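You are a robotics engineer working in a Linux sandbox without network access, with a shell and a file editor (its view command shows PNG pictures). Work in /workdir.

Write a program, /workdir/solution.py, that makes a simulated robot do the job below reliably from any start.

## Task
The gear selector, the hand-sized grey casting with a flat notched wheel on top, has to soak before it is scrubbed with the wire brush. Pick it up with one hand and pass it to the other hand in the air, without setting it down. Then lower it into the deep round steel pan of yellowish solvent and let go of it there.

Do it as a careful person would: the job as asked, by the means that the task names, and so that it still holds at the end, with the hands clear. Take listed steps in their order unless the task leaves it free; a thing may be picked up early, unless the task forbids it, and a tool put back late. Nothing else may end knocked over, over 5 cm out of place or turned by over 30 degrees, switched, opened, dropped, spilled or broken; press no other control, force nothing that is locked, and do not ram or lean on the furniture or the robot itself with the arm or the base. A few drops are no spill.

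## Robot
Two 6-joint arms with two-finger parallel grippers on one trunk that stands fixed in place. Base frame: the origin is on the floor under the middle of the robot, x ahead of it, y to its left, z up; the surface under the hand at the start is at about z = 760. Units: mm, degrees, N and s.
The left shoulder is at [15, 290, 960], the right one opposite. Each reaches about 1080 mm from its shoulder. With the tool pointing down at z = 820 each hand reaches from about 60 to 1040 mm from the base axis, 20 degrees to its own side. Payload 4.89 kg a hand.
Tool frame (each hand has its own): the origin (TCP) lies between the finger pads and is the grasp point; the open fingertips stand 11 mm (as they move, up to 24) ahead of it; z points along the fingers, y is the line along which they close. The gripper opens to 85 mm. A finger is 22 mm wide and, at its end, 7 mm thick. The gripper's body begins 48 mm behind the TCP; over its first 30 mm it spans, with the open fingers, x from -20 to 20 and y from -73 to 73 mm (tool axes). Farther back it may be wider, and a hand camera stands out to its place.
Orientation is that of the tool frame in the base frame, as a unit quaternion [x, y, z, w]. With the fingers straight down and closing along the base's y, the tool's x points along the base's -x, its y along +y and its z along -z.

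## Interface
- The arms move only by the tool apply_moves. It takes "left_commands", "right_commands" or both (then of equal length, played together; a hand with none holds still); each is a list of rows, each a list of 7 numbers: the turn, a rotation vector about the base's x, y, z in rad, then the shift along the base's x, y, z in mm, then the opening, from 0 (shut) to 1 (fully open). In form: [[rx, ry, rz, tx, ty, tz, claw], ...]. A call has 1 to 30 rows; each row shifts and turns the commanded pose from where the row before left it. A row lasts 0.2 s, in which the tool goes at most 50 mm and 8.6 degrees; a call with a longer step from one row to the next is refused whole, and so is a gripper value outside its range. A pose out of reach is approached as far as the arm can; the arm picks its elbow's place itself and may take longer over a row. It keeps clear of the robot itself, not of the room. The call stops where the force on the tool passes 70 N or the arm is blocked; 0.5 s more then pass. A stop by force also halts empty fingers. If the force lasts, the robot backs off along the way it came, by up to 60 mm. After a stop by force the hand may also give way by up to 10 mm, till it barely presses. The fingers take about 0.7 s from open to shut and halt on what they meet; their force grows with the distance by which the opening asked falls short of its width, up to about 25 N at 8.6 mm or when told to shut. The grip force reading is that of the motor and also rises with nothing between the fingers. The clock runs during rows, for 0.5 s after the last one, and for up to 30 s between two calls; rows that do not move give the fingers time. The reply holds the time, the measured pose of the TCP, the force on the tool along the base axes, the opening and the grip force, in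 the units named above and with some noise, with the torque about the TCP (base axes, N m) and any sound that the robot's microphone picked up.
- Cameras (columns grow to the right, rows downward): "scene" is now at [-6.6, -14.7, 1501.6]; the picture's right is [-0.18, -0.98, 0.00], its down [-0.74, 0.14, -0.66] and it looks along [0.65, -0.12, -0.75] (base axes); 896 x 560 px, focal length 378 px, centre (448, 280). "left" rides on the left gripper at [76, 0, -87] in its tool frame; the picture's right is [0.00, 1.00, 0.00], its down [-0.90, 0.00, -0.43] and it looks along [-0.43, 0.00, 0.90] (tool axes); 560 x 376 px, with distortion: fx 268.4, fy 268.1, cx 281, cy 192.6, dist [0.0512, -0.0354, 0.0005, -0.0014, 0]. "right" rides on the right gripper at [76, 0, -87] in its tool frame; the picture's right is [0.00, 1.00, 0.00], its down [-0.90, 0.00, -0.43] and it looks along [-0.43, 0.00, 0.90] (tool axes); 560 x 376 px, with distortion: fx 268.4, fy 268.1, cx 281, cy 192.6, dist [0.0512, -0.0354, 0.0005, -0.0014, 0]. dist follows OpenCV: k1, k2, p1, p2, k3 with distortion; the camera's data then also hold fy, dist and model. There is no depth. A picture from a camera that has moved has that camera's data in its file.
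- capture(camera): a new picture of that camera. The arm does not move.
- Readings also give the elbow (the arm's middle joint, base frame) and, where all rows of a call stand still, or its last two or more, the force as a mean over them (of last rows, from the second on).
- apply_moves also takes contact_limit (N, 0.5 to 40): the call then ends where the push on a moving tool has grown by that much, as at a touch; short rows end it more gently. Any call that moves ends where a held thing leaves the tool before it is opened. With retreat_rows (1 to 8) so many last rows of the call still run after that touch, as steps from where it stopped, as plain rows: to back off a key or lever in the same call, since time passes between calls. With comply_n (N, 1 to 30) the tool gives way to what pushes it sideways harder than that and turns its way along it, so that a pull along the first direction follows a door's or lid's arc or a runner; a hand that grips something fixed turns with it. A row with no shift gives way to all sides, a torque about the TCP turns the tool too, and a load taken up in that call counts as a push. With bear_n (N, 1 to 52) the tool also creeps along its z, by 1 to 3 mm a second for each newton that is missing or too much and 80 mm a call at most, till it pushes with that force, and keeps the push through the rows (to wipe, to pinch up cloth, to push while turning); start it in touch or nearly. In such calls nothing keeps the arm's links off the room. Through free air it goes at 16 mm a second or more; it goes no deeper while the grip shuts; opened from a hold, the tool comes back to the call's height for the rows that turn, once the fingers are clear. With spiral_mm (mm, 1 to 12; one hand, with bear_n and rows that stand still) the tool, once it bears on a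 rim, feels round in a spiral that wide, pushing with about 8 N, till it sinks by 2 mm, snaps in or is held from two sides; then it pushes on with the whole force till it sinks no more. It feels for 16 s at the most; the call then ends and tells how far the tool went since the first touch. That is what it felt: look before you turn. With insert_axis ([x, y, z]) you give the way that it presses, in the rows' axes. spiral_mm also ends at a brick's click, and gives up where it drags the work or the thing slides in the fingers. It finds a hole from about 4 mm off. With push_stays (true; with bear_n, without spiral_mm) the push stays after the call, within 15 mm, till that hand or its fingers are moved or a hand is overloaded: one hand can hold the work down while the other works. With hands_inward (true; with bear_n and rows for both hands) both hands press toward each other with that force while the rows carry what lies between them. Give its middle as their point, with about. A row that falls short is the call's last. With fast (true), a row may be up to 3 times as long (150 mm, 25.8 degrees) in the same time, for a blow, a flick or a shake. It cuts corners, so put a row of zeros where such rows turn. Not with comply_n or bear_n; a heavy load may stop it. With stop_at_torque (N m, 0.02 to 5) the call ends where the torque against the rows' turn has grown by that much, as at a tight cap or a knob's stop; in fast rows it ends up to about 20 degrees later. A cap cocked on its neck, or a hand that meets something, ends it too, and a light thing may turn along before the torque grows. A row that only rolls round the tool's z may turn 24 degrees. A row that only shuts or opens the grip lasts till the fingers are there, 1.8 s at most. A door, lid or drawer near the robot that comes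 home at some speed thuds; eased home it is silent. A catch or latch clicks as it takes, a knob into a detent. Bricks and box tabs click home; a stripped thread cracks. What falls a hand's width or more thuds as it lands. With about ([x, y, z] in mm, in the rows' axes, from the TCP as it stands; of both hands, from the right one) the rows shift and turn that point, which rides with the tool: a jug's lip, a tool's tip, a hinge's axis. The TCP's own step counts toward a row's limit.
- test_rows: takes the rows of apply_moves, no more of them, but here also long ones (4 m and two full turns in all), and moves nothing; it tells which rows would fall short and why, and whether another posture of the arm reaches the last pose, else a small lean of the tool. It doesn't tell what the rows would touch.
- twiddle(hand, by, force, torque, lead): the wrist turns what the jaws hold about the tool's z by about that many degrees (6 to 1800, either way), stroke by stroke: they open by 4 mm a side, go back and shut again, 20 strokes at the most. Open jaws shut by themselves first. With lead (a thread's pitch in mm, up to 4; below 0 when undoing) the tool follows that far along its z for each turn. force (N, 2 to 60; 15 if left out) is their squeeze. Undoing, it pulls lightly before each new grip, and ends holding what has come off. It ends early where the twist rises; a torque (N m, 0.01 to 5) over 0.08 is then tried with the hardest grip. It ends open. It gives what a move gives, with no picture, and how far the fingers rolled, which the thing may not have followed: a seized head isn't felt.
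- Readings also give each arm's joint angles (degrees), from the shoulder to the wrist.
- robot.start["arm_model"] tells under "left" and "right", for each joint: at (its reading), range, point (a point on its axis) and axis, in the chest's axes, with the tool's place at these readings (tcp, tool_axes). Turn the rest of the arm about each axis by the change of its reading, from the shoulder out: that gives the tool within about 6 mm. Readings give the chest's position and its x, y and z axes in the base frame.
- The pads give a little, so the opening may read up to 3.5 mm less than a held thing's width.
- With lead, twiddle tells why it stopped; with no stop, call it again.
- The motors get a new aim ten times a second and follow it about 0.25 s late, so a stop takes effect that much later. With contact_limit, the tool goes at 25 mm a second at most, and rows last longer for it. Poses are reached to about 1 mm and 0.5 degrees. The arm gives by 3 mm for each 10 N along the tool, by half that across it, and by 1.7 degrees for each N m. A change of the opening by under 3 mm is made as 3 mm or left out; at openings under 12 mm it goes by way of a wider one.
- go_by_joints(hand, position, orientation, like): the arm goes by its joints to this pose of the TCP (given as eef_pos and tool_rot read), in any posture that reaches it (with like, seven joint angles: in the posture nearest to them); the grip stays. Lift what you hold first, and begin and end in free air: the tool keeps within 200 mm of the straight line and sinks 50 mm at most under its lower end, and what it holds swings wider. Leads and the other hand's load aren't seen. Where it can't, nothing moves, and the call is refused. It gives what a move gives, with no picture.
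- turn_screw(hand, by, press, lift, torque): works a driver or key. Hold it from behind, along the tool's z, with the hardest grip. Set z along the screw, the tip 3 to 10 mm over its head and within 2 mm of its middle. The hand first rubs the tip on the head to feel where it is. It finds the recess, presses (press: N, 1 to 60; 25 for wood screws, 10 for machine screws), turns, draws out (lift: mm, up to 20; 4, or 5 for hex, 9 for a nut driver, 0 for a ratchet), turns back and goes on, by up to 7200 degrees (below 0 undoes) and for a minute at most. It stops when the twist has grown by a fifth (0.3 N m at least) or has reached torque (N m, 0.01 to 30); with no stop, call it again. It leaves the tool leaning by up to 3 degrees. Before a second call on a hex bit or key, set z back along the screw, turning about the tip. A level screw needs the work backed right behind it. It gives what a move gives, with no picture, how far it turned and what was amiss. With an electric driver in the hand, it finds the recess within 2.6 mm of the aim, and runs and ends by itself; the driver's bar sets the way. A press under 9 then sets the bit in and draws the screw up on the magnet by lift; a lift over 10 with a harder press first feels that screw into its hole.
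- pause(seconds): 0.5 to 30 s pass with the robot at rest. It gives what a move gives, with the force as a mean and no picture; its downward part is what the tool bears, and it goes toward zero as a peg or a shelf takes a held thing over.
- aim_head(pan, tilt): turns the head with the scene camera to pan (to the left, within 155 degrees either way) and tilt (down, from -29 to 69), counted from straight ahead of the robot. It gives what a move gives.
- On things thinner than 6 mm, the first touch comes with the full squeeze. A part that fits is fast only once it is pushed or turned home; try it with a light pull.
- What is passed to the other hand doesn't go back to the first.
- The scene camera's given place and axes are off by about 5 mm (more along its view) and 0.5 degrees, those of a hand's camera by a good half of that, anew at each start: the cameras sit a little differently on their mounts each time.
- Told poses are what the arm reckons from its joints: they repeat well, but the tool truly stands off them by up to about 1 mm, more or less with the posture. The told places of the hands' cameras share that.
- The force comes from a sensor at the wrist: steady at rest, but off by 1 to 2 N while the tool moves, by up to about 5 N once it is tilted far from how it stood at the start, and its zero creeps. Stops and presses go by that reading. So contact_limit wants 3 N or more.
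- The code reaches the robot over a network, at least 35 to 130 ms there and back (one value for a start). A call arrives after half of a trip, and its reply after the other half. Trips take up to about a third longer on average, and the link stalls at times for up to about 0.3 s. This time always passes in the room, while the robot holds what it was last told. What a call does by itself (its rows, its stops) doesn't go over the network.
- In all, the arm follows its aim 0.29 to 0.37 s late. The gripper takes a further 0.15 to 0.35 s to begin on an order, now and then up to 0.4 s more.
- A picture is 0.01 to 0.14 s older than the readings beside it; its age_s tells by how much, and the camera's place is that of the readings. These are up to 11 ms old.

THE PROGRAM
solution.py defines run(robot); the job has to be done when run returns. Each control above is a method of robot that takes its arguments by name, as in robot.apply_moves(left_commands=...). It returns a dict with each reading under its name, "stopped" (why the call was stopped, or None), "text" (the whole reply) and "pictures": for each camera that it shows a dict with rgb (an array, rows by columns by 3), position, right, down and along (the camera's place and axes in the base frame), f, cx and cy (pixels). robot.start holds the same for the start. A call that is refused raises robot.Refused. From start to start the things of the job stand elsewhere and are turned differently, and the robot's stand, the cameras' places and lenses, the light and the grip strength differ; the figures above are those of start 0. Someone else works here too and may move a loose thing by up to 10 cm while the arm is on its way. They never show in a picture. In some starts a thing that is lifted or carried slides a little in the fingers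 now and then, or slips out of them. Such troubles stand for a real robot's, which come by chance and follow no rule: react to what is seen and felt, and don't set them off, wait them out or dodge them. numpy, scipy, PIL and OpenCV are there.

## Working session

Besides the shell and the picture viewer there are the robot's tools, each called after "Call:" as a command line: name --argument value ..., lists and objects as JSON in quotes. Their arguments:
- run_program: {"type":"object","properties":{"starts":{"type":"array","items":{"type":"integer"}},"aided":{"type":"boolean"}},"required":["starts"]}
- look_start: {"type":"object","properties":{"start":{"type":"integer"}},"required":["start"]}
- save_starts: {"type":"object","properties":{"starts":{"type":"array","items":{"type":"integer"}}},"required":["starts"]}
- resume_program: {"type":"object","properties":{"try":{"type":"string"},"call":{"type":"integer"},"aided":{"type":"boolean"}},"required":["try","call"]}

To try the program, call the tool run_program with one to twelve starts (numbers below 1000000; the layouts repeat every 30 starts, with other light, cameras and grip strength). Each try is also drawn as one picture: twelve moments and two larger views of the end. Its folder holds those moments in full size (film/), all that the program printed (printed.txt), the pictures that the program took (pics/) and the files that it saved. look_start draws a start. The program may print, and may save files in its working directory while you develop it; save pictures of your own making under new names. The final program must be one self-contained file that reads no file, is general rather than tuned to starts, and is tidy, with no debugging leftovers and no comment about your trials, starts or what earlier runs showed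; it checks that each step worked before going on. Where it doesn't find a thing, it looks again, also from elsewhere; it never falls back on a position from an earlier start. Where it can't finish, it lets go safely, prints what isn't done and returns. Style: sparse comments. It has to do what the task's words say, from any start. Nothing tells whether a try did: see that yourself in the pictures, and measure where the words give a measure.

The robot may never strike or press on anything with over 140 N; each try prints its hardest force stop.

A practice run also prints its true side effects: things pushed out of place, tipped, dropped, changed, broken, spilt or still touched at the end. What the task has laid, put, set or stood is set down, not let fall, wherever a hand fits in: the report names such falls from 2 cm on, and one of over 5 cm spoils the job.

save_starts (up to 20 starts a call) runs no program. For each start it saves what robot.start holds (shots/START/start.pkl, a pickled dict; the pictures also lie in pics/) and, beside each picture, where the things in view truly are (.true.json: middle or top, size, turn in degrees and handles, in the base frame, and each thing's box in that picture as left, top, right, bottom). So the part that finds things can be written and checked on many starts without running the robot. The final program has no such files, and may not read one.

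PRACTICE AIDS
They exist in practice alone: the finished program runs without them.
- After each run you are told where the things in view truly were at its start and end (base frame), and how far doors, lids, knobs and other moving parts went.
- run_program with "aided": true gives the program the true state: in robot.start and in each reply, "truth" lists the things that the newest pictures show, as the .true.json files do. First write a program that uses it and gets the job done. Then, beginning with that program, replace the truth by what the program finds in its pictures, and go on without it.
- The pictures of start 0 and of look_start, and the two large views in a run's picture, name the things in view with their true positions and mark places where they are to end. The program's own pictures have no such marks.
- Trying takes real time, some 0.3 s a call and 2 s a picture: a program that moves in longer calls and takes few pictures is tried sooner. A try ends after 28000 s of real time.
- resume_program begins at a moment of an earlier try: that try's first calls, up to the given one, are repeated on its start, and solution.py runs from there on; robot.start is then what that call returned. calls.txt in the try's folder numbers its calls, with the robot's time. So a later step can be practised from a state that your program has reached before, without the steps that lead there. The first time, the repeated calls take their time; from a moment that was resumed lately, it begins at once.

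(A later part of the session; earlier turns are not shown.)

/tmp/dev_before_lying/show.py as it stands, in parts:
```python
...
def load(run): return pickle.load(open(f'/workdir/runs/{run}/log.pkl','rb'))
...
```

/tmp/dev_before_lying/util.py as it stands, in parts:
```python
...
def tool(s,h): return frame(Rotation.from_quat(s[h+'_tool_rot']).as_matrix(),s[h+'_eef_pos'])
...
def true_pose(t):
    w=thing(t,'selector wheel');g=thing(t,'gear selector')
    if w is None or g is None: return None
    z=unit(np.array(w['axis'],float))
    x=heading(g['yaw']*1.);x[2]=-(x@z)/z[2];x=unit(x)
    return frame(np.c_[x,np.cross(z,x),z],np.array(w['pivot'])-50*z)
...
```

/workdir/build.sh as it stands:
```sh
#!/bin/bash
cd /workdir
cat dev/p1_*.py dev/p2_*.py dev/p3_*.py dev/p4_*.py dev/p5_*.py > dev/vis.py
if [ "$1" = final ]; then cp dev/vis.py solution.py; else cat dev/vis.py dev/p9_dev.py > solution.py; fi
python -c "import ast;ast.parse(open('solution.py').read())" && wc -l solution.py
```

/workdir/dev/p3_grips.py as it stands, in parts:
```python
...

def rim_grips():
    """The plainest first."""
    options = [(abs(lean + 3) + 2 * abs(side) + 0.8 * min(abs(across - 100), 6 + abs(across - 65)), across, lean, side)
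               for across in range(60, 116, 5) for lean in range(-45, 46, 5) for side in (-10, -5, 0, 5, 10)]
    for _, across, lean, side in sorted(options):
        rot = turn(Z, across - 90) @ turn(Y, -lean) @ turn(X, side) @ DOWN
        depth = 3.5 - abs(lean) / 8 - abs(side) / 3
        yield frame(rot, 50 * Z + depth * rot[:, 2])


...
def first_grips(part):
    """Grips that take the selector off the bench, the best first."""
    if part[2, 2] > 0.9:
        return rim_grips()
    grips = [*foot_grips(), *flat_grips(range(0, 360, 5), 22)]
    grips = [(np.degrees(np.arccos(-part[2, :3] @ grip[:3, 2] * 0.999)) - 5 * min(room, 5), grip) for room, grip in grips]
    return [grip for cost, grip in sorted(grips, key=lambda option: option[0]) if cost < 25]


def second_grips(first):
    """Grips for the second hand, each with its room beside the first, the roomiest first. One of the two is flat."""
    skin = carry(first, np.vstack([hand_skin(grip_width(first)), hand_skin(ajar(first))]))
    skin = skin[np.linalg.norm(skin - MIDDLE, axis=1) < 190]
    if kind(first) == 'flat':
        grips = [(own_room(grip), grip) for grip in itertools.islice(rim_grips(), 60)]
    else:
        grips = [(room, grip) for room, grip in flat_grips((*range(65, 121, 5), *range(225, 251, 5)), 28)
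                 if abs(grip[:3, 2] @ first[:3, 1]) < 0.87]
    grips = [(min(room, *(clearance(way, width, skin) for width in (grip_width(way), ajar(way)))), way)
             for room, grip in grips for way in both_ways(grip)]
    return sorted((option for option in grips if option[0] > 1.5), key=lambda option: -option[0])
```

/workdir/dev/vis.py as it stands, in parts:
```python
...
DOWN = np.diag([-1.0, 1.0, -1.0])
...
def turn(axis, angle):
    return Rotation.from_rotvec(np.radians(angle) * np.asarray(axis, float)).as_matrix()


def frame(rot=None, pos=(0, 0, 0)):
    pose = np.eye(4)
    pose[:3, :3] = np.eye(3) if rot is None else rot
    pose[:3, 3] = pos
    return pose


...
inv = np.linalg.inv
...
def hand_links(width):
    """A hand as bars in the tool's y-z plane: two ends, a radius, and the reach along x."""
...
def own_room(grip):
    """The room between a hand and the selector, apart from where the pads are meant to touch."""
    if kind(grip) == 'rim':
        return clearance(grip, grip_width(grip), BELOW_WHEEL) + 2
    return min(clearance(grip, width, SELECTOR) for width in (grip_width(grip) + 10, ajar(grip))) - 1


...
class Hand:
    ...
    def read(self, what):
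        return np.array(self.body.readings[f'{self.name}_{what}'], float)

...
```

```bash
cd /workdir && python - <<'E'
p='dev/p3_grips.py';s=open(p).read()
old=s[s.index('def rim_grips():'):s.index("    for _, across, lean, side in sorted(options):")]
new='''def rim_grips(leans, sides):
    """Upright ones first, and those that leave the back of the foot to the second hand."""
    options = [(abs(lean + 8) + 2 * abs(side) + 0.8 * min(abs(across - 65), 15 + abs(across - 100)), across, lean, side)
               for across, lean, side in itertools.product(range(60, 111, 5), leans, sides)]
'''
s=s.replace(old,new)
s=s.replace("        return rim_grips()\n","        return rim_grips(range(-50, 51, 5), range(-10, 11, 5))\n")
s=s.replace("itertools.islice(rim_grips(), 60)","rim_grips((-20, -10, 0, 10), (0,))")
open(p,'w').write(s)
E
./build.sh; (OMP_NUM_THREADS=1 timeout 500 python dev/mock.py x 0 > /tmp/m0.txt 2>&1 ; OMP_NUM_THREADS=1 timeout 400 python dev/mock.py s 1 > /tmp/m2.txt 2>&1 ) & OMP_NUM_THREADS=1 timeout 550 python dev/mock.py lL 1 > /tmp/m1.txt 2>&1; wait; cut -c1-140 /tmp/m0.txt; cut -c1-140 /tmp/m2.txt | head -12;  grep -v "foot5 " /tmp/m1.txt
```

```text
1164 solution.py
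0 [821. 151.] pan [ 567. -186.] clock 122 cpu 2 end 40 arms 260 hands 7.5 low 32 wall 17/20  l:rim10 r:flat53 []
1 [1028.  117.] pan [ 521. -379.] clock 148 cpu 20 end 41 arms 169 hands 6.5 low 33 wall 16/18  l:rim35 r:flat52 []
2 [977.  55.] pan [ 485. -116.] clock 144 cpu 2 end 31 arms 257 hands 13.1 low 32 wall 6/5  l:rim20 r:flat52 []
3 [777. 279.] pan [ 568. -214.] clock 131 cpu 2 end 40 arms 256 hands 7.5 low 32 wall 17/20  l:rim10 r:flat52 []
4 [820. 144.] pan [ 521. -129.] clock 127 cpu 2 end 40 arms 225 hands 7.5 low 32 wall 17/18  l:rim10 r:flat52 []
5 [808.  79.] pan [539. -69.] clock 124 cpu 2 end 40 arms 260 hands 7.5 low 32 wall 17/18  l:rim10 r:flat53 []
6 [817.  94.] pan [501.  12.] clock 135 cpu 2 end 40 arms 227 hands 7.5 low 32 wall 17/20  l:rim10 r:flat52 []
7 [1023.  195.] pan [567.  90.] clock 127 cpu 2 end 43 arms 202 hands 10.0 low 33 wall 19/20  l:rim25 r:flat52 []
8 [905. 107.] pan [ 453. -131.] clock 136 cpu 2 end 40 arms 225 hands 7.5 low 32 wall 17/20  l:rim10 r:flat52 []
9 [740.  97.] pan [480. -30.] clock 123 cpu 2 end 40 arms 194 hands 7.5 low 32 wall 17/20  l:rim10 r:flat52 []
10 [849. 214.] pan [ 607. -287.] clock 131 cpu 2 end 40 arms 260 hands 7.5 low 32 wall 17/20  l:rim10 r:flat52 []
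11 [780. 131.] pan [499. -22.] clock 129 cpu 2 end 40 arms 260 hands 7.5 low 32 wall 17/20  l:rim10 r:flat52 []
12 [834.  97.] pan [ 626. -295.] clock 120 cpu 2 end 40 arms 260 hands 7.5 low 32 wall 17/20  l:rim10 r:flat53 []
13 [949. 119.] pan [ 544. -353.] clock 140 cpu 2 end 43 arms 273 hands 9.1 low 28 wall 19/20  l:rim14 r:flat52 []
14 [871.  93.] pan [ 607. -207.] clock 122 cpu 2 end 40 arms 260 hands 7.5 low 32 wall 17/20  l:rim10 r:flat53 []
15 [976.  52.] pan [ 453. -290.] clock 119 cpu 2 end 43 arms 270 hands 9.9 low 32 wall 19/20  l:rim20 r:flat52 []
16 [876.  88.] pan [ 609. -188.] clock 124 cpu 2 end 43 arms 253 hands 7.8 low 33 wall 18/20  l:rim5 r:flat52 []
17 [885. 103.] pan [543. -45.] clock 135 cpu 2 end 40 arms 260 hands 7.5 low 32 wall 17/18  l:rim10 r:flat52 []
18 [980. 106.] pan [576. -24.] clock 135 cpu 2 end 44 arms 267 hands 6.1 low 32 wall 18/17  l:rim20 r:flat52 []
19 [822.  78.] pan [ 520. -342.] clock 129 cpu 2 end 40 arms 256 hands 7.5 low 32 wall 17/20  l:rim10 r:flat52 []
20 [874. 192.] pan [ 535. -254.] clock 123 cpu 2 end 40 arms 260 hands 7.5 low 32 wall 17/20  l:rim10 r:flat53 []
21 [927. 117.] pan [576. -13.] clock 123 cpu 2 end 44 arms 239 hands 4.8 low 33 wall 18/19  l:rim5 r:flat52 []
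22 [1051.  196.] pan [ 600. -221.] clock 134 cpu 2 end 31 arms 187 hands 16.2 low 35 wall 6/7  l:rim50 r:flat52 []
23 [891. 107.] pan [ 635. -372.] clock 117 cpu 2 end 40 arms 260 hands 7.5 low 32 wall 17/20  l:rim10 r:flat52 []
24 [833.  89.] pan [ 477. -212.] clock 126 cpu 2 end 40 arms 256 hands 7.5 low 32 wall 17/20  l:rim10 r:flat52 []
25 [1032.  101.] pan [ 533. -363.] clock 146 cpu 16 end 41 arms 169 hands 6.5 low 33 wall 16/16  l:rim35 r:flat52 []
26 [885. 142.] pan [ 540. -248.] clock 128 cpu 2 end 43 arms 253 hands 7.8 low 33 wall 18/20  l:rim5 r:flat52 []
27 [963. 209.] pan [615.  87.] clock 120 cpu 2 end 44 arms 183 hands 4.8 low 33 wall 18/19  l:rim5 r:flat52 []
28 [872.  90.] pan [ 536. -251.] clock 118 cpu 2 end 40 arms 260 hands 7.5 low 32 wall 17/20  l:rim10 r:flat53 []
29 [935. 159.] pan [628.  39.] clock 115 cpu 2 end 44 arms 223 hands 4.8 low 33 wall 18/19  l:rim5 r:flat52 []
0 [821. 151.] pan [ 567. -186.] clock 121 cpu 2 end 43 arms 264 hands 8.2 low 32 wall 10/18  l:rim10 r:flat52 []
1 [1028.  117.] pan [ 521. -379.] clock 146 cpu 20 end 41 arms 174 hands 2.3 low 33 wall 6/18  l:rim35 r:flat52 []
2 [977.  55.] pan [ 485. -116.] clock 142 cpu 2 end 31 arms 256 hands 10.4 low 32 wall 0/7  l:rim20 r:flat52 []
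3 [777. 279.] pan [ 568. -214.] clock 129 cpu 2 end 43 arms 256 hands 8.2 low 32 wall 10/20  l:rim10 r:flat52 []
4 [820. 144.] pan [ 521. -129.] clock 122 cpu 2 end 43 arms 225 hands 8.2 low 32 wall 10/18  l:rim10 r:flat52 []
5 [808.  79.] pan [539. -69.] clock 123 cpu 2 end 43 arms 264 hands 8.2 low 32 wall 10/18  l:rim10 r:flat52 []
6 [817.  94.] pan [501.  12.] clock 122 cpu 2 end 43 arms 240 hands 8.2 low 32 wall 10/18  l:rim10 r:flat52 []
7 [1023.  195.] pan [567.  90.] clock 125 cpu 2 end 43 arms 202 hands 9.7 low 33 wall 9/18  l:rim25 r:flat52 []
8 [905. 107.] pan [ 453. -131.] clock 134 cpu 2 end 43 arms 225 hands 8.2 low 32 wall 10/18  l:rim10 r:flat52 []
9 [740.  97.] pan [480. -30.] clock 121 cpu 2 end 43 arms 194 hands 8.2 low 32 wall 10/20  l:rim10 r:flat52 []
10 [849. 214.] pan [ 607. -287.] clock 129 cpu 2 end 43 arms 264 hands 8.2 low 32 wall 10/18  l:rim10 r:flat52 []
11 [780. 131.] pan [499. -22.] clock 127 cpu 2 end 43 arms 264 hands 8.2 low 32 wall 10/18  l:rim10 r:flat52 []
0 [821. 151.] pan [ 567. -186.] clock 122 cpu 2 end 40 arms 260 hands 7.5 low 32 wall 17/20  l:rim10 r:flat53 []
1 [1028.  117.] pan [ 521. -379.] clock 188 cpu 21 end 31 arms 277 hands 4.8 low 33 wall 6/4 (5, array([585., 135.])) l:rim35 l:foot48 r:flat52 []
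4 [820. 144.] pan [ 521. -129.] clock 191 cpu 29 end 11 arms 264 hands 6.3 low 24 wall 31/27 (4, array([606., 246.])) l:rim10 l:flat39 r:rim52 []
5 [808.  79.] pan [539. -69.] clock 160 cpu 7 end 9 arms 264 hands 6.3 low 23 wall 29/22 (2, array([782., 235.])) l:rim10 l:flat33 r:rim52 []
6 [817.  94.] pan [501.  12.] clock 188 cpu 5 end 31 arms 122 hands 4.8 low 32 wall 6/6 (5, array([604., 254.])) l:rim10 r:foot48 l:flat52 ['the left arm has no way to [480. 272. 920.]']
7 [1023.  195.] pan [567.  90.] clock 164 cpu 6 end 9 arms 264 hands 6.3 low 23 wall 25/22 (2, array([745., 154.])) l:rim25 l:flat33 r:rim52 []
8 [905. 107.] pan [ 453. -131.] clock 174 cpu 5 end 0 arms 255 hands 4.2 low 32 wall 39/37 (4, array([796., 150.])) l:rim10 l:flat29 r:rim46 []
9 [740.  97.] pan [480. -30.] clock 164 cpu 7 end 9 arms 264 hands 6.3 low 23 wall 14/22 (2, array([544., 165.])) l:rim10 l:flat33 r:rim52 []
10 [849. 214.] pan [ 607. -287.] clock 177 cpu 3 end 31 arms 290 hands 4.8 low 32 wall 6/4 (5, array([628., 116.])) l:rim10 l:foot48 r:flat52 []
14 [871.  93.] pan [ 607. -207.] clock 157 cpu 4 end 9 arms 269 hands 5.8 low 32 wall 30/27 (3, array([712.,  87.])) l:rim10 l:flat27 r:rim55 []
15 [976.  52.] pan [ 453. -290.] clock 249 cpu 14 end 40 arms 156 hands 8.4 low 6 wall 11/18 (3, array([ 579., -141.])) l:rim20 r:flat40 r:rim5 l:flat52 ['the hands find no way to meet']
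17 [885. 103.] pan [543. -45.] clock 166 cpu 15 end 3 arms 207 hands 6.7 low 24 wall 36/37 (4, array([727.,  72.])) l:rim10 r:flat50 l:rim54 []
18 [980. 106.] pan [576. -24.] clock 189 cpu 4 end 31 arms 190 hands 4.8 low 32 wall 6/4 (5, array([580., 385.])) l:rim20 l:foot48 r:flat52 []
19 [822.  78.] pan [ 520. -342.] clock 171 cpu 3 end 31 arms 290 hands 4.8 low 32 wall 6/4 (5, array([646.,   0.])) l:rim10 l:foot48 r:flat52 []
20 [874. 192.] pan [ 535. -254.] clock 166 cpu 29 end 7 arms 264 hands 6.3 low 24 wall 38/38 (4, array([660., 159.])) l:rim10 l:flat39 r:rim52 []
21 [927. 117.] pan [576. -13.] clock 161 cpu 7 end 9 arms 264 hands 6.3 low 23 wall 29/22 (2, array([680., 210.])) l:rim5 l:flat33 r:rim52 []
22 [1051.  196.] pan [ 600. -221.] clock 134 cpu 2 end 31 arms 187 hands 16.2 low 35 wall 6/7  l:rim50 r:flat52 []
23 [891. 107.] pan [ 635. -372.] clock 152 cpu 3 end 3 arms 201 hands 5.8 low 32 wall 36/37 (3, array([734.,  96.])) l:rim10 l:flat27 r:rim55 []
24 [833.  89.] pan [ 477. -212.] clock 126 cpu 2 end 40 arms 256 hands 7.5 low 32 wall 17/20  l:rim10 r:flat52 []
25 [1032.  101.] pan [ 533. -363.] clock 170 cpu 43 end 7 arms 220 hands 6.3 low 24 wall 38/38 (4, array([529., 229.])) l:rim35 l:flat39 r:rim52 []
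28 [872.  90.] pan [ 536. -251.] clock 158 cpu 7 end 9 arms 264 hands 6.3 low 23 wall 29/22 (2, array([581., 119.])) l:rim10 l:flat33 r:rim52 []
29 [935. 159.] pan [628.  39.] clock 166 cpu 7 end 9 arms 264 hands 6.3 low 23 wall 29/22 (2, array([674., 269.])) l:rim5 l:flat33 r:rim52 []
```

```bash
cd /workdir && cat > /tmp/depth.py <<'E'
import sys;sys.path.insert(0,'/workdir/dev')
from util import *
for across in (65,100,105):
 for side in (-10,-5,0,5,10):
  print(across,'side %3d'%side,end=' ')
  for lean in (-45,-30,-10,10,30,45):
    rot = turn(Z, across - 90) @ turn(Y, -lean) @turn(X,side)@ DOWN
    print('|',*['%4.1f'%own_room(frame(rot,50*Z+d*rot[:,2])) for d in (3.5-abs(lean)/8-abs(side)/3,0,3,6)],end=' ')
  print()
print(hand_links(77.2)[:2])
E
python /tmp/depth.py; python - <<'E'
import sys;sys.path.insert(0,'/workdir/dev')
from show import *
L=load('015_start22');st={}
for k,l in enumerate(L):
    st.update(l['reply'])
    if k in(14,18,31,35):
        G=inv(true_pose(l['reply']['truth']))@tool(st,'left');print(k,G[:3].round(2))
E
```

```text
65 side -10 | -0.7 -2.9 -2.1 -1.8 |  2.5  1.6  1.6  1.6 |  4.6  4.6  4.1  3.7 |  3.3  3.3  2.5  2.5 |  1.3  0.1 -0.0 -1.2 |  2.4 -0.3 -1.6 -1.8 
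65 side  -5 |  1.1 -2.0 -2.2 -1.8 |  4.5  3.0  2.2  1.6 |  5.3  5.3  5.3  5.3 |  3.9  4.2  3.3  2.8 |  1.8  1.6  1.3  1.2 |  4.3  1.7 -0.1 -0.2 
65 side   0 |  2.6  0.8 -1.8 -1.8 |  6.2  6.2  4.4  2.9 |  6.2  6.2  6.1  5.8 |  4.3  4.8  4.3  3.7 |  3.4  3.3  2.5  2.1 |  4.9  3.7  2.7  1.0 
65 side   5 |  5.8  3.4  0.6 -0.7 |  5.6  5.6  5.4  4.3 |  5.4  5.4  5.1  4.4 |  5.3  5.3  4.2  1.5 |  5.4  5.3  4.5  2.6 |  5.5  4.6  3.1  1.8 
65 side  10 |  5.2  4.1  1.9  0.5 |  4.9  4.3  3.1  2.6 |  4.8  4.5  4.2  4.0 |  4.6  4.0  1.6 -0.3 |  4.7  4.7  3.0  0.4 |  4.9  4.3  1.8 -0.5 
100 side -10 |  3.8  2.2  1.5  0.9 |  2.9  2.3  1.4  1.4 |  3.1  3.1  3.1  3.1 |  4.1  4.1  4.1  4.1 |  4.8  4.8  4.8  4.8 |  5.2  4.4  2.7  1.8 
100 side  -5 |  4.7  3.9  3.3  2.7 |  4.2  3.6  3.4  2.7 |  3.9  3.9  3.9  3.9 |  4.6  4.6  4.6  4.6 |  5.1  5.1  5.1  4.0 |  5.4  3.3  1.8  1.8 
100 side   0 |  5.7  5.4  3.8  1.6 |  5.4  5.4  3.3  1.7 |  5.0  5.0  5.0  3.0 |  5.2  5.4  4.5  1.6 |  5.4  5.4  3.6  1.3 |  3.7  2.5  1.8  1.4 
100 side   5 |  5.5  3.7  1.6  0.6 |  4.8  3.3  1.7  0.9 |  5.0  5.2  3.1  1.0 |  3.6  4.2  1.6  0.6 |  4.5  3.5  1.7  1.5 |  4.2  2.1  1.8  1.1 
100 side  10 |  4.5  1.8  1.5  0.9 |  3.7  2.3  2.0  1.5 |  4.1  3.5  0.7 -0.9 |  2.6  2.1  0.8 -0.9 |  3.9  2.2  2.2  2.2 |  5.2  2.0  1.8  1.1 
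105 side -10 |  2.5  0.4 -0.6 -1.1 |  1.1  0.5  0.1  0.1 |  1.6  1.6  1.6  1.6 |  2.9  2.9  2.9  2.9 |  4.0  4.0  4.0  4.0 |  4.5  2.5  0.8 -0.5 
105 side  -5 |  3.6  2.4  1.4  0.7 |  2.7  1.8  1.6  1.3 |  2.4  2.4  2.4  2.4 |  3.4  3.4  3.4  3.4 |  4.0  4.0  4.0  4.0 |  3.6  1.5  0.0 -0.5 
105 side   0 |  4.9  4.3  3.4  1.6 |  4.2  4.1  3.0  2.3 |  3.4  3.4  3.4  3.4 |  4.1  4.1  4.1  1.5 |  4.1  4.1  4.1  4.1 |  2.0  1.3 -0.5 -0.5 
105 side   5 |  5.5  3.4  1.7  0.7 |  5.4  4.9  2.6  0.1 |  4.9  5.1  3.6  1.2 |  3.6  4.1  1.6  0.2 |  4.5  4.5  4.5  4.5 |  2.7  1.2 -0.5 -0.5 
105 side  10 |  4.7  2.2  1.6  1.0 |  4.7  2.5 -0.0 -0.0 |  4.5  3.7  1.2 -0.9 |  2.6  2.1  0.4 -0.7 |  4.7  4.7  4.6  4.6 |  4.3  1.5  0.1 -0.5 
[[ 42.6         10.15760808  42.6        -19.34239192   4.         -11.          11.        ]
 [ 45.6         -2.34239192  48.6        -24.34239192   5.         -10.          10.        ]]
14 [[-0.7  -0.42 -0.58 27.09]
 [-0.31  0.91 -0.28 12.49]
 [ 0.65 -0.01 -0.76 86.6 ]]
18 [[-0.69 -0.42 -0.6   5.85]
 [-0.33  0.91 -0.25  2.35]
 [ 0.65  0.03 -0.76 52.7 ]]
31 [[-0.69 -0.43 -0.58 27.19]
 [-0.33  0.9  -0.27 12.83]
 [ 0.64 -0.   -0.77 86.6 ]]
35 [[-0.7  -0.38 -0.61  1.98]
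 [-0.31  0.93 -0.22  0.47]
 [ 0.65  0.03 -0.76 54.29]]
```

```bash
cd /workdir && sed -i 's/itertools.product(range(60, 111, 5), leans, sides)/itertools.product(range(60, 116, 5), leans, sides)/' dev/p3_grips.py && ./build.sh && OMP_NUM_THREADS=1 timeout 400 python dev/mock.py x 0 1 2 22 25 7
```

```text
1164 solution.py
1 [1028.  117.] pan [ 521. -379.] clock 148 cpu 21 end 41 arms 169 hands 6.5 low 33 wall 16/18  l:rim35 r:flat52 []
2 [977.  55.] pan [ 485. -116.] clock 144 cpu 2 end 31 arms 257 hands 13.1 low 32 wall 6/5  l:rim20 r:flat52 []
22 [1051.  196.] pan [ 600. -221.] clock 132 cpu 3 end 31 arms 214 hands 19.9 low 34 wall 6/7  l:rim45 r:flat52 []
25 [1032.  101.] pan [ 533. -363.] clock 146 cpu 16 end 41 arms 169 hands 6.5 low 33 wall 16/16  l:rim35 r:flat52 []
7 [1023.  195.] pan [567.  90.] clock 127 cpu 2 end 43 arms 202 hands 10.0 low 33 wall 19/20  l:rim25 r:flat52 []
```

Call:
run_program --starts '[11,4,16,19,22,0,1,2,21,23,24,25]' --aided true

```text
start 11: the program ran to its end; ended at 167 s after 63 calls; force stops 0; side effects: none; picture: runs/017_start11/film.png
truly, at the start (base frame, mm): gear selector middle [778.0, 133.0, 788.0], turned 88.0 degrees; parts wash pan middle [499.0, -22.0, 798.0], turned 104.0 degrees; selector wheel middle [784.0, 133.0, 807.0], turned to 0.0 degrees (shut -36.0, open 36.0); roller lever middle [763.0, 90.0, 814.0], turned to 0.1 degrees (shut 0.0, open 18.0); wire brush middle [744.0, -364.0, 775.0], turned 68.0 degrees
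truly, at the end (base frame, mm): gear selector middle [495.0, -33.0, 792.0], turned 117.0 degrees; parts wash pan middle [499.0, -22.0, 798.0], turned 104.0 degrees; cylinder head middle [300.0, 750.0, 782.0], turned -70.0 degrees; piston middle [470.0, -810.0, 790.0], turned -60.0 degrees; stator plate middle [455.0, -895.0, 770.0], turned -80.0 degrees
truly, parts that move: selector wheel turns from -36 (shut) to 36 (open) degrees: 0 at the start, 0 to 0 on the way, 0 at the end; roller lever turns from 0 (shut) to 18 (open) degrees: 0.1 at the start, 0.1 to 0.1 on the way, 0.1 at the end; lever roller turns from 0 (shut) to 360 (open) degrees: 13.9 at the start, 13.8 to 13.9 on the way, 13.8 at the end
  [20] stopped: stopped in row 7 (left hand): the held thing left the tool; the commanded pose is now the measured one @ attempt:1105/hand_over:1033/present:1027/go:716/feel:708/do:760
Trouble: the selector slipped out of the left hand
  [54] stopped: stopped in row 13 (right hand): the force on the tool changed by as much as was asked; the commanded pose now lies on the row's line, as far along as the tool got @ attempt:1106/lower:1070/feel:708/do:760
  [56] stopped: stopped in row 2 (right hand): the force on the tool changed by as much as was asked; the commanded pose now lies on the row's line, as far along as the tool got @ attempt:1108/let_go:1082/feel:708/do:760
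STAT [[0.73, 0.29, 0.24, 0.3, 0.27], 0.7120490670204163, 0.5950409173965454, 0.31833333333333336]

start 4: the program ran to its end; ended at 156 s after 64 calls; force stops 0; side effects: none; picture: runs/017_start4/film.png
truly, at the start (base frame, mm): gear selector middle [819.0, 147.0, 788.0], turned 41.0 degrees; parts wash pan middle [521.0, -129.0, 798.0], turned -54.0 degrees; roller lever middle [777.0, 129.0, 814.0], turned to 0.1 degrees (shut 0.0, open 18.0); selector wheel middle [822.0, 143.0, 807.0], turned to 0.0 degrees (shut -36.0, open 36.0)
truly, at the end (base frame, mm): gear selector middle [503.0, -155.0, 792.0], turned -63.0 degrees; parts wash pan middle [521.0, -129.0, 798.0], turned -54.0 degrees; piston middle [520.0, -810.0, 790.0], turned -60.0 degrees; stator plate middle [505.0, -895.0, 770.0], turned -80.0 degrees
truly, parts that move: roller lever turns from 0 (shut) to 18 (open) degrees: 0.1 at the start, 0.1 to 0.1 on the way, 0.1 at the end; selector wheel turns from -36 (shut) to 36 (open) degrees: 0 at the start, 0 to 0 on the way, 0 at the end; lever roller turns from 0 (shut) to 360 (open) degrees: 0 at the start, 0 to 0.1 on the way, 0.1 at the end
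  [19] stopped: stopped in row 3 (left hand): the held thing left the tool; the commanded pose is now the measured one @ attempt:1103/pick:1003/bring_in:1011/go:716/feel:708/do:760
Trouble: the selector slipped out of the left hand
  [55] stopped: stopped in row 15 (right hand): the force on the tool changed by as much as was asked; the commanded pose now lies on the row's line, as far along as the tool got @ attempt:1106/lower:1070/feel:708/do:760
STAT [0.30944444444444447]

start 16: the program ran to its end; ended at 122 s after 47 calls; force stops 0; side effects: none; picture: runs/017_start16/film.png
truly, at the start (base frame, mm): gear selector middle [876.0, 91.0, 788.0], turned 28.0 degrees; parts wash pan middle [609.0, -188.0, 798.0], turned -29.0 degrees; roller lever middle [832.0, 83.0, 814.0], turned to 0.1 degrees (shut 0.0, open 18.0)
truly, at the end (base frame, mm): gear selector middle [585.0, -168.0, 792.0], turned -144.0 degrees; parts wash pan middle [609.0, -188.0, 798.0], turned -29.0 degrees; cylinder head middle [400.0, 700.0, 782.0], turned -70.0 degrees; piston middle [570.0, -860.0, 790.0], turned -60.0 degrees
truly, parts that move: roller lever turns from 0 (shut) to 18 (open) degrees: 0.1 at the start, 0.1 to 0.1 on the way, 0.1 at the end; lever roller turns from 0 (shut) to 360 (open) degrees: 0.1 at the start, -0.2 to 0.2 on the way, -0.2 at the end; selector wheel turns from -36 (shut) to 36 (open) degrees: 0 at the start, -0.1 to 0 on the way, 0 at the end
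  [38] stopped: stopped in row 14 (right hand): the force on the tool changed by as much as was asked; the commanded pose now lies on the row's line, as far along as the tool got @ attempt:1106/lower:1070/feel:708/do:760
STAT [0.30944444444444447]

start 19: the program ran to its end; ended at 163 s after 64 calls; force stops 0; side effects: none; picture: runs/017_start19/film.png
truly, at the start (base frame, mm): gear selector middle [824.0, 80.0, 788.0], turned -4.0 degrees; parts wash pan middle [520.0, -342.0, 798.0], turned 70.0 degrees; wire brush middle [744.0, -364.0, 775.0], turned 68.0 degrees
truly, at the end (base frame, mm): gear selector middle [488.0, -332.0, 792.0], turned -123.0 degrees; parts wash pan middle [520.0, -342.0, 798.0], turned 70.0 degrees; piston middle [470.0, -810.0, 790.0], turned -60.0 degrees; selector wheel middle [484.0, -328.0, 811.0], turned to 0.0 degrees (shut -36.0, open 36.0); stator plate middle [455.0, -895.0, 770.0], turned -80.0 degrees; roller lever middle [523.0, -303.0, 818.0], turned to 0.1 degrees (shut 0.0, open 18.0)
truly, parts that move: roller lever turns from 0 (shut) to 18 (open) degrees: 0.1 at the start, 0.1 to 0.2 on the way, 0.1 at the end; selector wheel turns from -36 (shut) to 36 (open) degrees: 0 at the start, -0.1 to 0 on the way, 0 at the end; lever roller turns from 0 (shut) to 360 (open) degrees: 0.3 at the start, 0.1 to 0.3 on the way, 0.2 at the end
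  [19] stopped: stopped in row 3 (left hand): the held thing left the tool; the commanded pose is now the measured one @ attempt:1103/pick:1003/bring_in:1011/go:716/feel:708/do:760
Trouble: the selector slipped out of the left hand
  [55] stopped: stopped in row 15 (right hand): the force on the tool changed by as much as was asked; the commanded pose now lies on the row's line, as far along as the tool got @ attempt:1106/lower:1070/feel:708/do:760
STAT [0.31777777777777777]

start 22: the program ran to its end; ended at 177 s after 65 calls; force stops 0; side effects: none; picture: runs/017_start22/film.png
truly, at the start (base frame, mm): gear selector middle [1048.0, 197.0, 788.0], turned 95.0 degrees; parts wash pan middle [600.0, -221.0, 798.0], turned -72.0 degrees; spark plug middle [400.0, 800.0, 810.0], turned -70.0 degrees; cylinder head middle [400.0, 800.0, 782.0], turned -70.0 degrees
truly, at the end (base frame, mm): gear selector middle [578.0, -198.0, 792.0], turned -148.0 degrees; parts wash pan middle [600.0, -221.0, 798.0], turned -72.0 degrees; piston middle [570.0, -760.0, 790.0], turned -60.0 degrees; stator plate middle [555.0, -845.0, 770.0], turned -80.0 degrees
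truly, parts that move: roller lever turns from 0 (shut) to 18 (open) degrees: 0.1 at the start, 0.1 to 0.1 on the way, 0.1 at the end; selector wheel turns from -36 (shut) to 36 (open) degrees: 0 at the start, 0 to 0 on the way, 0 at the end; lever roller turns from 0 (shut) to 360 (open) degrees: -1 at the start, -1.1 to -0.9 on the way, -1.1 at the end
  [20] stopped: stopped in row 22 (left hand): the held thing left the tool; the commanded pose is now the measured one @ attempt:1105/hand_over:1033/present:1027/go:716/feel:708/do:760
Trouble: the selector slipped out of the left hand
  [56] stopped: stopped in row 12 (right hand): the force on the tool changed by as much as was asked; the commanded pose now lies on the row's line, as far along as the tool got @ attempt:1106/lower:1070/feel:708/do:760
STAT [0.30833333333333335]

start 0: the program ran to its end; ended at 196 s after 80 calls; force stops 0; side effects: none; picture: runs/017_start0/film.png
truly, at the start (base frame, mm): gear selector middle [820.0, 148.0, 788.0], turned -163.0 degrees; parts wash pan middle [567.0, -186.0, 798.0], turned 168.0 degrees; selector wheel middle [819.0, 153.0, 807.0], turned to 0.0 degrees (shut -36.0, open 36.0); roller lever middle [866.0, 148.0, 814.0], turned to 0.1 degrees (shut 0.0, open 18.0); wire brush middle [794.0, -314.0, 775.0], turned 68.0 degrees
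truly, at the end (base frame, mm): gear selector middle [541.0, -169.0, 792.0], turned -144.0 degrees; parts wash pan middle [567.0, -186.0, 798.0], turned 168.0 degrees; piston middle [520.0, -760.0, 790.0], turned -60.0 degrees; stator plate middle [505.0, -845.0, 770.0], turned -80.0 degrees
truly, parts that move: selector wheel turns from -36 (shut) to 36 (open) degrees: 0 at the start, 0 to 0 on the way, 0 at the end; roller lever turns from 0 (shut) to 18 (open) degrees: 0.1 at the start, 0.1 to 0.1 on the way, 0.1 at the end
  [19] stopped: stopped in row 5 (left hand): the held thing left the tool; the commanded pose is now the measured one @ attempt:1103/pick:1003/bring_in:1011/go:716/feel:708/do:760
Trouble: the selector slipped out of the left hand
  [36] stopped: stopped in row 22 (left hand): the held thing left the tool; the commanded pose is now the measured one @ attempt:1105/hand_over:1033/present:1027/go:716/feel:708/do:760
Trouble: the selector slipped out of the left hand
  [71] stopped: stopped in row 15 (right hand): the force on the tool changed by as much as was asked; the commanded pose now lies on the row's line, as far along as the tool got @ attempt:1106/lower:1070/feel:708/do:760
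STAT [0.30944444444444447]

start 1: the program ran to its end; ended at 334 s after 122 calls; force stops 0; side effects: none; picture: runs/017_start1/film.png
truly, at the start (base frame, mm): gear selector middle [1029.0, 120.0, 788.0], turned 6.0 degrees; parts wash pan middle [521.0, -379.0, 798.0], turned -110.0 degrees; wire brush middle [794.0, -364.0, 775.0], turned 68.0 degrees
truly, at the end (base frame, mm): gear selector middle [612.0, -248.0, 793.0], turned -49.0 degrees; parts wash pan middle [521.0, -379.0, 798.0], turned -110.0 degrees; cylinder head middle [350.0, 750.0, 782.0], turned -70.0 degrees; piston middle [520.0, -810.0, 790.0], turned -60.0 degrees; stator plate middle [505.0, -895.0, 770.0], turned -80.0 degrees
truly, parts that move: roller lever turns from 0 (shut) to 18 (open) degrees: 0.1 at the start, 0 to 0.1 on the way, 0.1 at the end; selector wheel turns from -36 (shut) to 36 (open) degrees: 0 at the start, 0 to 0 on the way, -0 at the end; lever roller turns from 0 (shut) to 360 (open) degrees: 167.3 at the start, 167.3 to 167.3 on the way, 167.3 at the end
  [21] stopped: stopped in row 30 (left hand): the held thing left the tool; the commanded pose is now the measured one @ attempt:1105/hand_over:1033/present:1027/go:716/feel:708/do:760
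Trouble: the selector slipped out of the left hand
  [38] stopped: stopped in row 5 (left hand): the held thing left the tool; the commanded pose is now the measured one @ attempt:1103/pick:1003/bring_in:1011/go:716/feel:708/do:760
Trouble: the selector slipped out of the left hand
  [56] stopped: stopped in row 20 (left hand): the held thing left the tool; the commanded pose is now the measured one @ attempt:1105/hand_over:1033/present:1027/go:716/feel:708/do:760
Trouble: the selector slipped out of the left hand
  [87] stopped: stopped in row 13 (right hand): the held thing left the tool; the commanded pose is now the measured one @ attempt:1106/hover:1060/go:716/feel:708/do:760
Trouble: the selector slipped out of the right hand
Trouble: no hand can take hold of the selector where it lies
Trouble: no hand can take hold of the selector where it lies
Trouble: no hand can take hold of the selector where it lies
Trouble: no hand can take hold of the selector where it lies
Trouble: no hand can take hold of the selector where it lies
Trouble: no hand can take hold of the selector where it lies
Not done: the selector was not lowered into the pan.
STAT [[0.71, 0.71, 0.34, 0.68, 0.31], 0.8779653906822205, 0.7729414701461792, [0.89, 0.19, 0.26, 0.46, 0.36], 0.8693370819091797, 0.8117520809173584, [0.85, 0.37, 0.37, 0.5, 0.08], 0.8458185195922852, 0.7584190964698792, [0.3, 0.55, 0.25, 0.31, 0.26], [0.37, 0.49, 0.27, 0.26, 0.2], [0.34, 0.32, 0.29, 0.24, 0.43], [0.8, 0.36, 0.47, 0.26, 0.44], 0.6509307887819078, [0.64, 0.32, 0.65, 0.25, 0.32], 0.6618118865622414, [0.64, 0.33, 0.64, 0.39, 0.32], 0.6638186375300089, [0.63, 0.33, 0.64, 0.26, 0.33], 0.6705789193511009, [0.65, 0.33, 0.65, 0.26, 0.33], 0.6634427921639549, [0.66, 0.34, 0.68, 0.33, 0.37], 0.6727816164493561]

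start 2: the program ran to its end; ended at 147 s after 49 calls; force stops 0; side effects: none; picture: runs/017_start2/film.png
truly, at the start (base frame, mm): gear selector middle [974.0, 55.0, 788.0], turned 130.0 degrees; parts wash pan middle [485.0, -116.0, 798.0], turned 42.0 degrees; wire brush middle [744.0, -414.0, 775.0], turned 68.0 degrees
truly, at the end (base frame, mm): gear selector middle [478.0, -127.0, 792.0], turned 118.0 degrees; parts wash pan middle [485.0, -116.0, 798.0], turned 42.0 degrees; piston middle [470.0, -860.0, 790.0], turned -60.0 degrees
truly, parts that move: selector wheel turns from -36 (shut) to 36 (open) degrees: 0 at the start, 0 to 0 on the way, 0 at the end; roller lever turns from 0 (shut) to 18 (open) degrees: 0.1 at the start, 0.1 to 0.1 on the way, 0.1 at the end; lever roller turns from 0 (shut) to 360 (open) degrees: -0.1 at the start, -0.1 to -0 on the way, -0 at the end
  [40] stopped: stopped in row 14 (right hand): the force on the tool changed by as much as was asked; the commanded pose now lies on the row's line, as far along as the tool got @ attempt:1106/lower:1070/feel:708/do:760
STAT [0.31666666666666665]

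start 21: the program ran to its end; ended at 127 s after 47 calls; force stops 0; side effects: none; picture: runs/017_start21/film.png
truly, at the start (base frame, mm): gear selector middle [926.0, 120.0, 788.0], turned 56.0 degrees; parts wash pan middle [576.0, -13.0, 798.0], turned -118.0 degrees; wire brush middle [794.0, -364.0, 775.0], turned 68.0 degrees
truly, at the end (base frame, mm): gear selector middle [604.0, -15.0, 792.0], turned 90.0 degrees; parts wash pan middle [576.0, -13.0, 798.0], turned -118.0 degrees; cylinder head middle [350.0, 750.0, 782.0], turned -70.0 degrees; piston middle [520.0, -810.0, 790.0], turned -60.0 degrees; stator plate middle [505.0, -895.0, 770.0], turned -80.0 degrees
truly, parts that move: roller lever turns from 0 (shut) to 18 (open) degrees: 0.1 at the start, 0.1 to 0.1 on the way, 0.1 at the end; selector wheel turns from -36 (shut) to 36 (open) degrees: 0 at the start, 0 to 0 on the way, 0 at the end; lever roller turns from 0 (shut) to 360 (open) degrees: 0.1 at the start, 0.1 to 0.3 on the way, 0.2 at the end
  [38] stopped: stopped in row 14 (right hand): the force on the tool changed by as much as was asked; the commanded pose now lies on the row's line, as far along as the tool got @ attempt:1106/lower:1070/feel:708/do:760
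STAT [0.3227777777777778]

start 23: the program ran to its end; ended at 117 s after 47 calls; force stops 0; side effects: none; picture: runs/017_start23/film.png
truly, at the start (base frame, mm): gear selector middle [890.0, 104.0, 788.0], turned -167.0 degrees; parts wash pan middle [635.0, -372.0, 798.0], turned 90.0 degrees
truly, at the end (base frame, mm): gear selector middle [619.0, -346.0, 792.0], turned -162.0 degrees; parts wash pan middle [635.0, -372.0, 798.0], turned 90.0 degrees; piston middle [570.0, -860.0, 790.0], turned -60.0 degrees
truly, parts that move: selector wheel turns from -36 (shut) to 36 (open) degrees: 0 at the start, 0 to 0.1 on the way, 0 at the end; roller lever turns from 0 (shut) to 18 (open) degrees: 0.1 at the start, 0.1 to 0.1 on the way, 0.1 at the end; lever roller turns from 0 (shut) to 360 (open) degrees: -0.1 at the start, -0.1 to 0.2 on the way, 0.1 at the end
  [38] stopped: stopped in row 14 (right hand): the force on the tool changed by as much as was asked; the commanded pose now lies on the row's line, as far along as the tool got @ attempt:1106/lower:1070/feel:708/do:760
STAT [0.31166666666666665]

start 24: the program ran to its end; ended at 126 s after 48 calls; force stops 0; side effects: none; picture: runs/017_start24/film.png
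truly, at the start (base frame, mm): gear selector middle [833.0, 92.0, 788.0], turned 23.0 degrees; parts wash pan middle [477.0, -212.0, 798.0], turned -153.0 degrees; roller lever middle [788.0, 88.0, 814.0], turned to 0.1 degrees (shut 0.0, open 18.0); wire brush middle [744.0, -414.0, 775.0], turned 68.0 degrees; lever roller middle [796.0, 74.0, 811.0], turned to 0.1 degrees (shut 0.0, open 360.0); selector wheel middle [835.0, 87.0, 807.0], turned to 0.0 degrees (shut -36.0, open 36.0); domed hub cap middle [883.0, -246.0, 798.0], turned -90.0 degrees
truly, at the end (base frame, mm): gear selector middle [451.0, -209.0, 792.0], turned -122.0 degrees; parts wash pan middle [477.0, -212.0, 798.0], turned -153.0 degrees; piston middle [470.0, -860.0, 790.0], turned -60.0 degrees
truly, parts that move: roller lever turns from 0 (shut) to 18 (open) degrees: 0.1 at the start, 0.1 to 0.1 on the way, 0.1 at the end; lever roller turns from 0 (shut) to 360 (open) degrees: 0.1 at the start, 0.1 to 0.2 on the way, 0.1 at the end; selector wheel turns from -36 (shut) to 36 (open) degrees: 0 at the start, 0 to 0 on the way, 0 at the end
  [39] stopped: stopped in row 11 (right hand): the force on the tool changed by as much as was asked; the commanded pose now lies on the row's line, as far along as the tool got @ attempt:1106/lower:1070/feel:708/do:760
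STAT [0.315]

start 25: the program ran to its end; ended at 151 s after 49 calls; force stops 0; side effects: none; picture: runs/017_start25/film.png
truly, at the start (base frame, mm): gear selector middle [1034.0, 103.0, 788.0], turned -5.0 degrees; parts wash pan middle [533.0, -363.0, 798.0], turned 64.0 degrees; wire brush middle [794.0, -364.0, 775.0], turned 68.0 degrees; spark plug middle [350.0, 750.0, 810.0], turned -70.0 degrees; cylinder head middle [350.0, 750.0, 782.0], turned -70.0 degrees
truly, at the end (base frame, mm): gear selector middle [504.0, -365.0, 792.0], turned -96.0 degrees; parts wash pan middle [533.0, -363.0, 798.0], turned 64.0 degrees; piston middle [520.0, -810.0, 790.0], turned -60.0 degrees; selector wheel middle [498.0, -364.0, 811.0], turned to 0.0 degrees (shut -36.0, open 36.0); roller lever middle [522.0, -324.0, 818.0], turned to 0.1 degrees (shut 0.0, open 18.0); stator plate middle [505.0, -895.0, 770.0], turned -80.0 degrees
truly, parts that move: roller lever turns from 0 (shut) to 18 (open) degrees: 0.1 at the start, 0.1 to 0.4 on the way, 0.1 at the end; selector wheel turns from -36 (shut) to 36 (open) degrees: 0 at the start, 0 to 0.3 on the way, 0 at the end
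  [40] stopped: stopped in row 14 (right hand): the force on the tool changed by as much as was asked; the commanded pose now lies on the row's line, as far along as the tool got @ attempt:1106/lower:1070/feel:708/do:760
STAT [0.3111111111111111]
```

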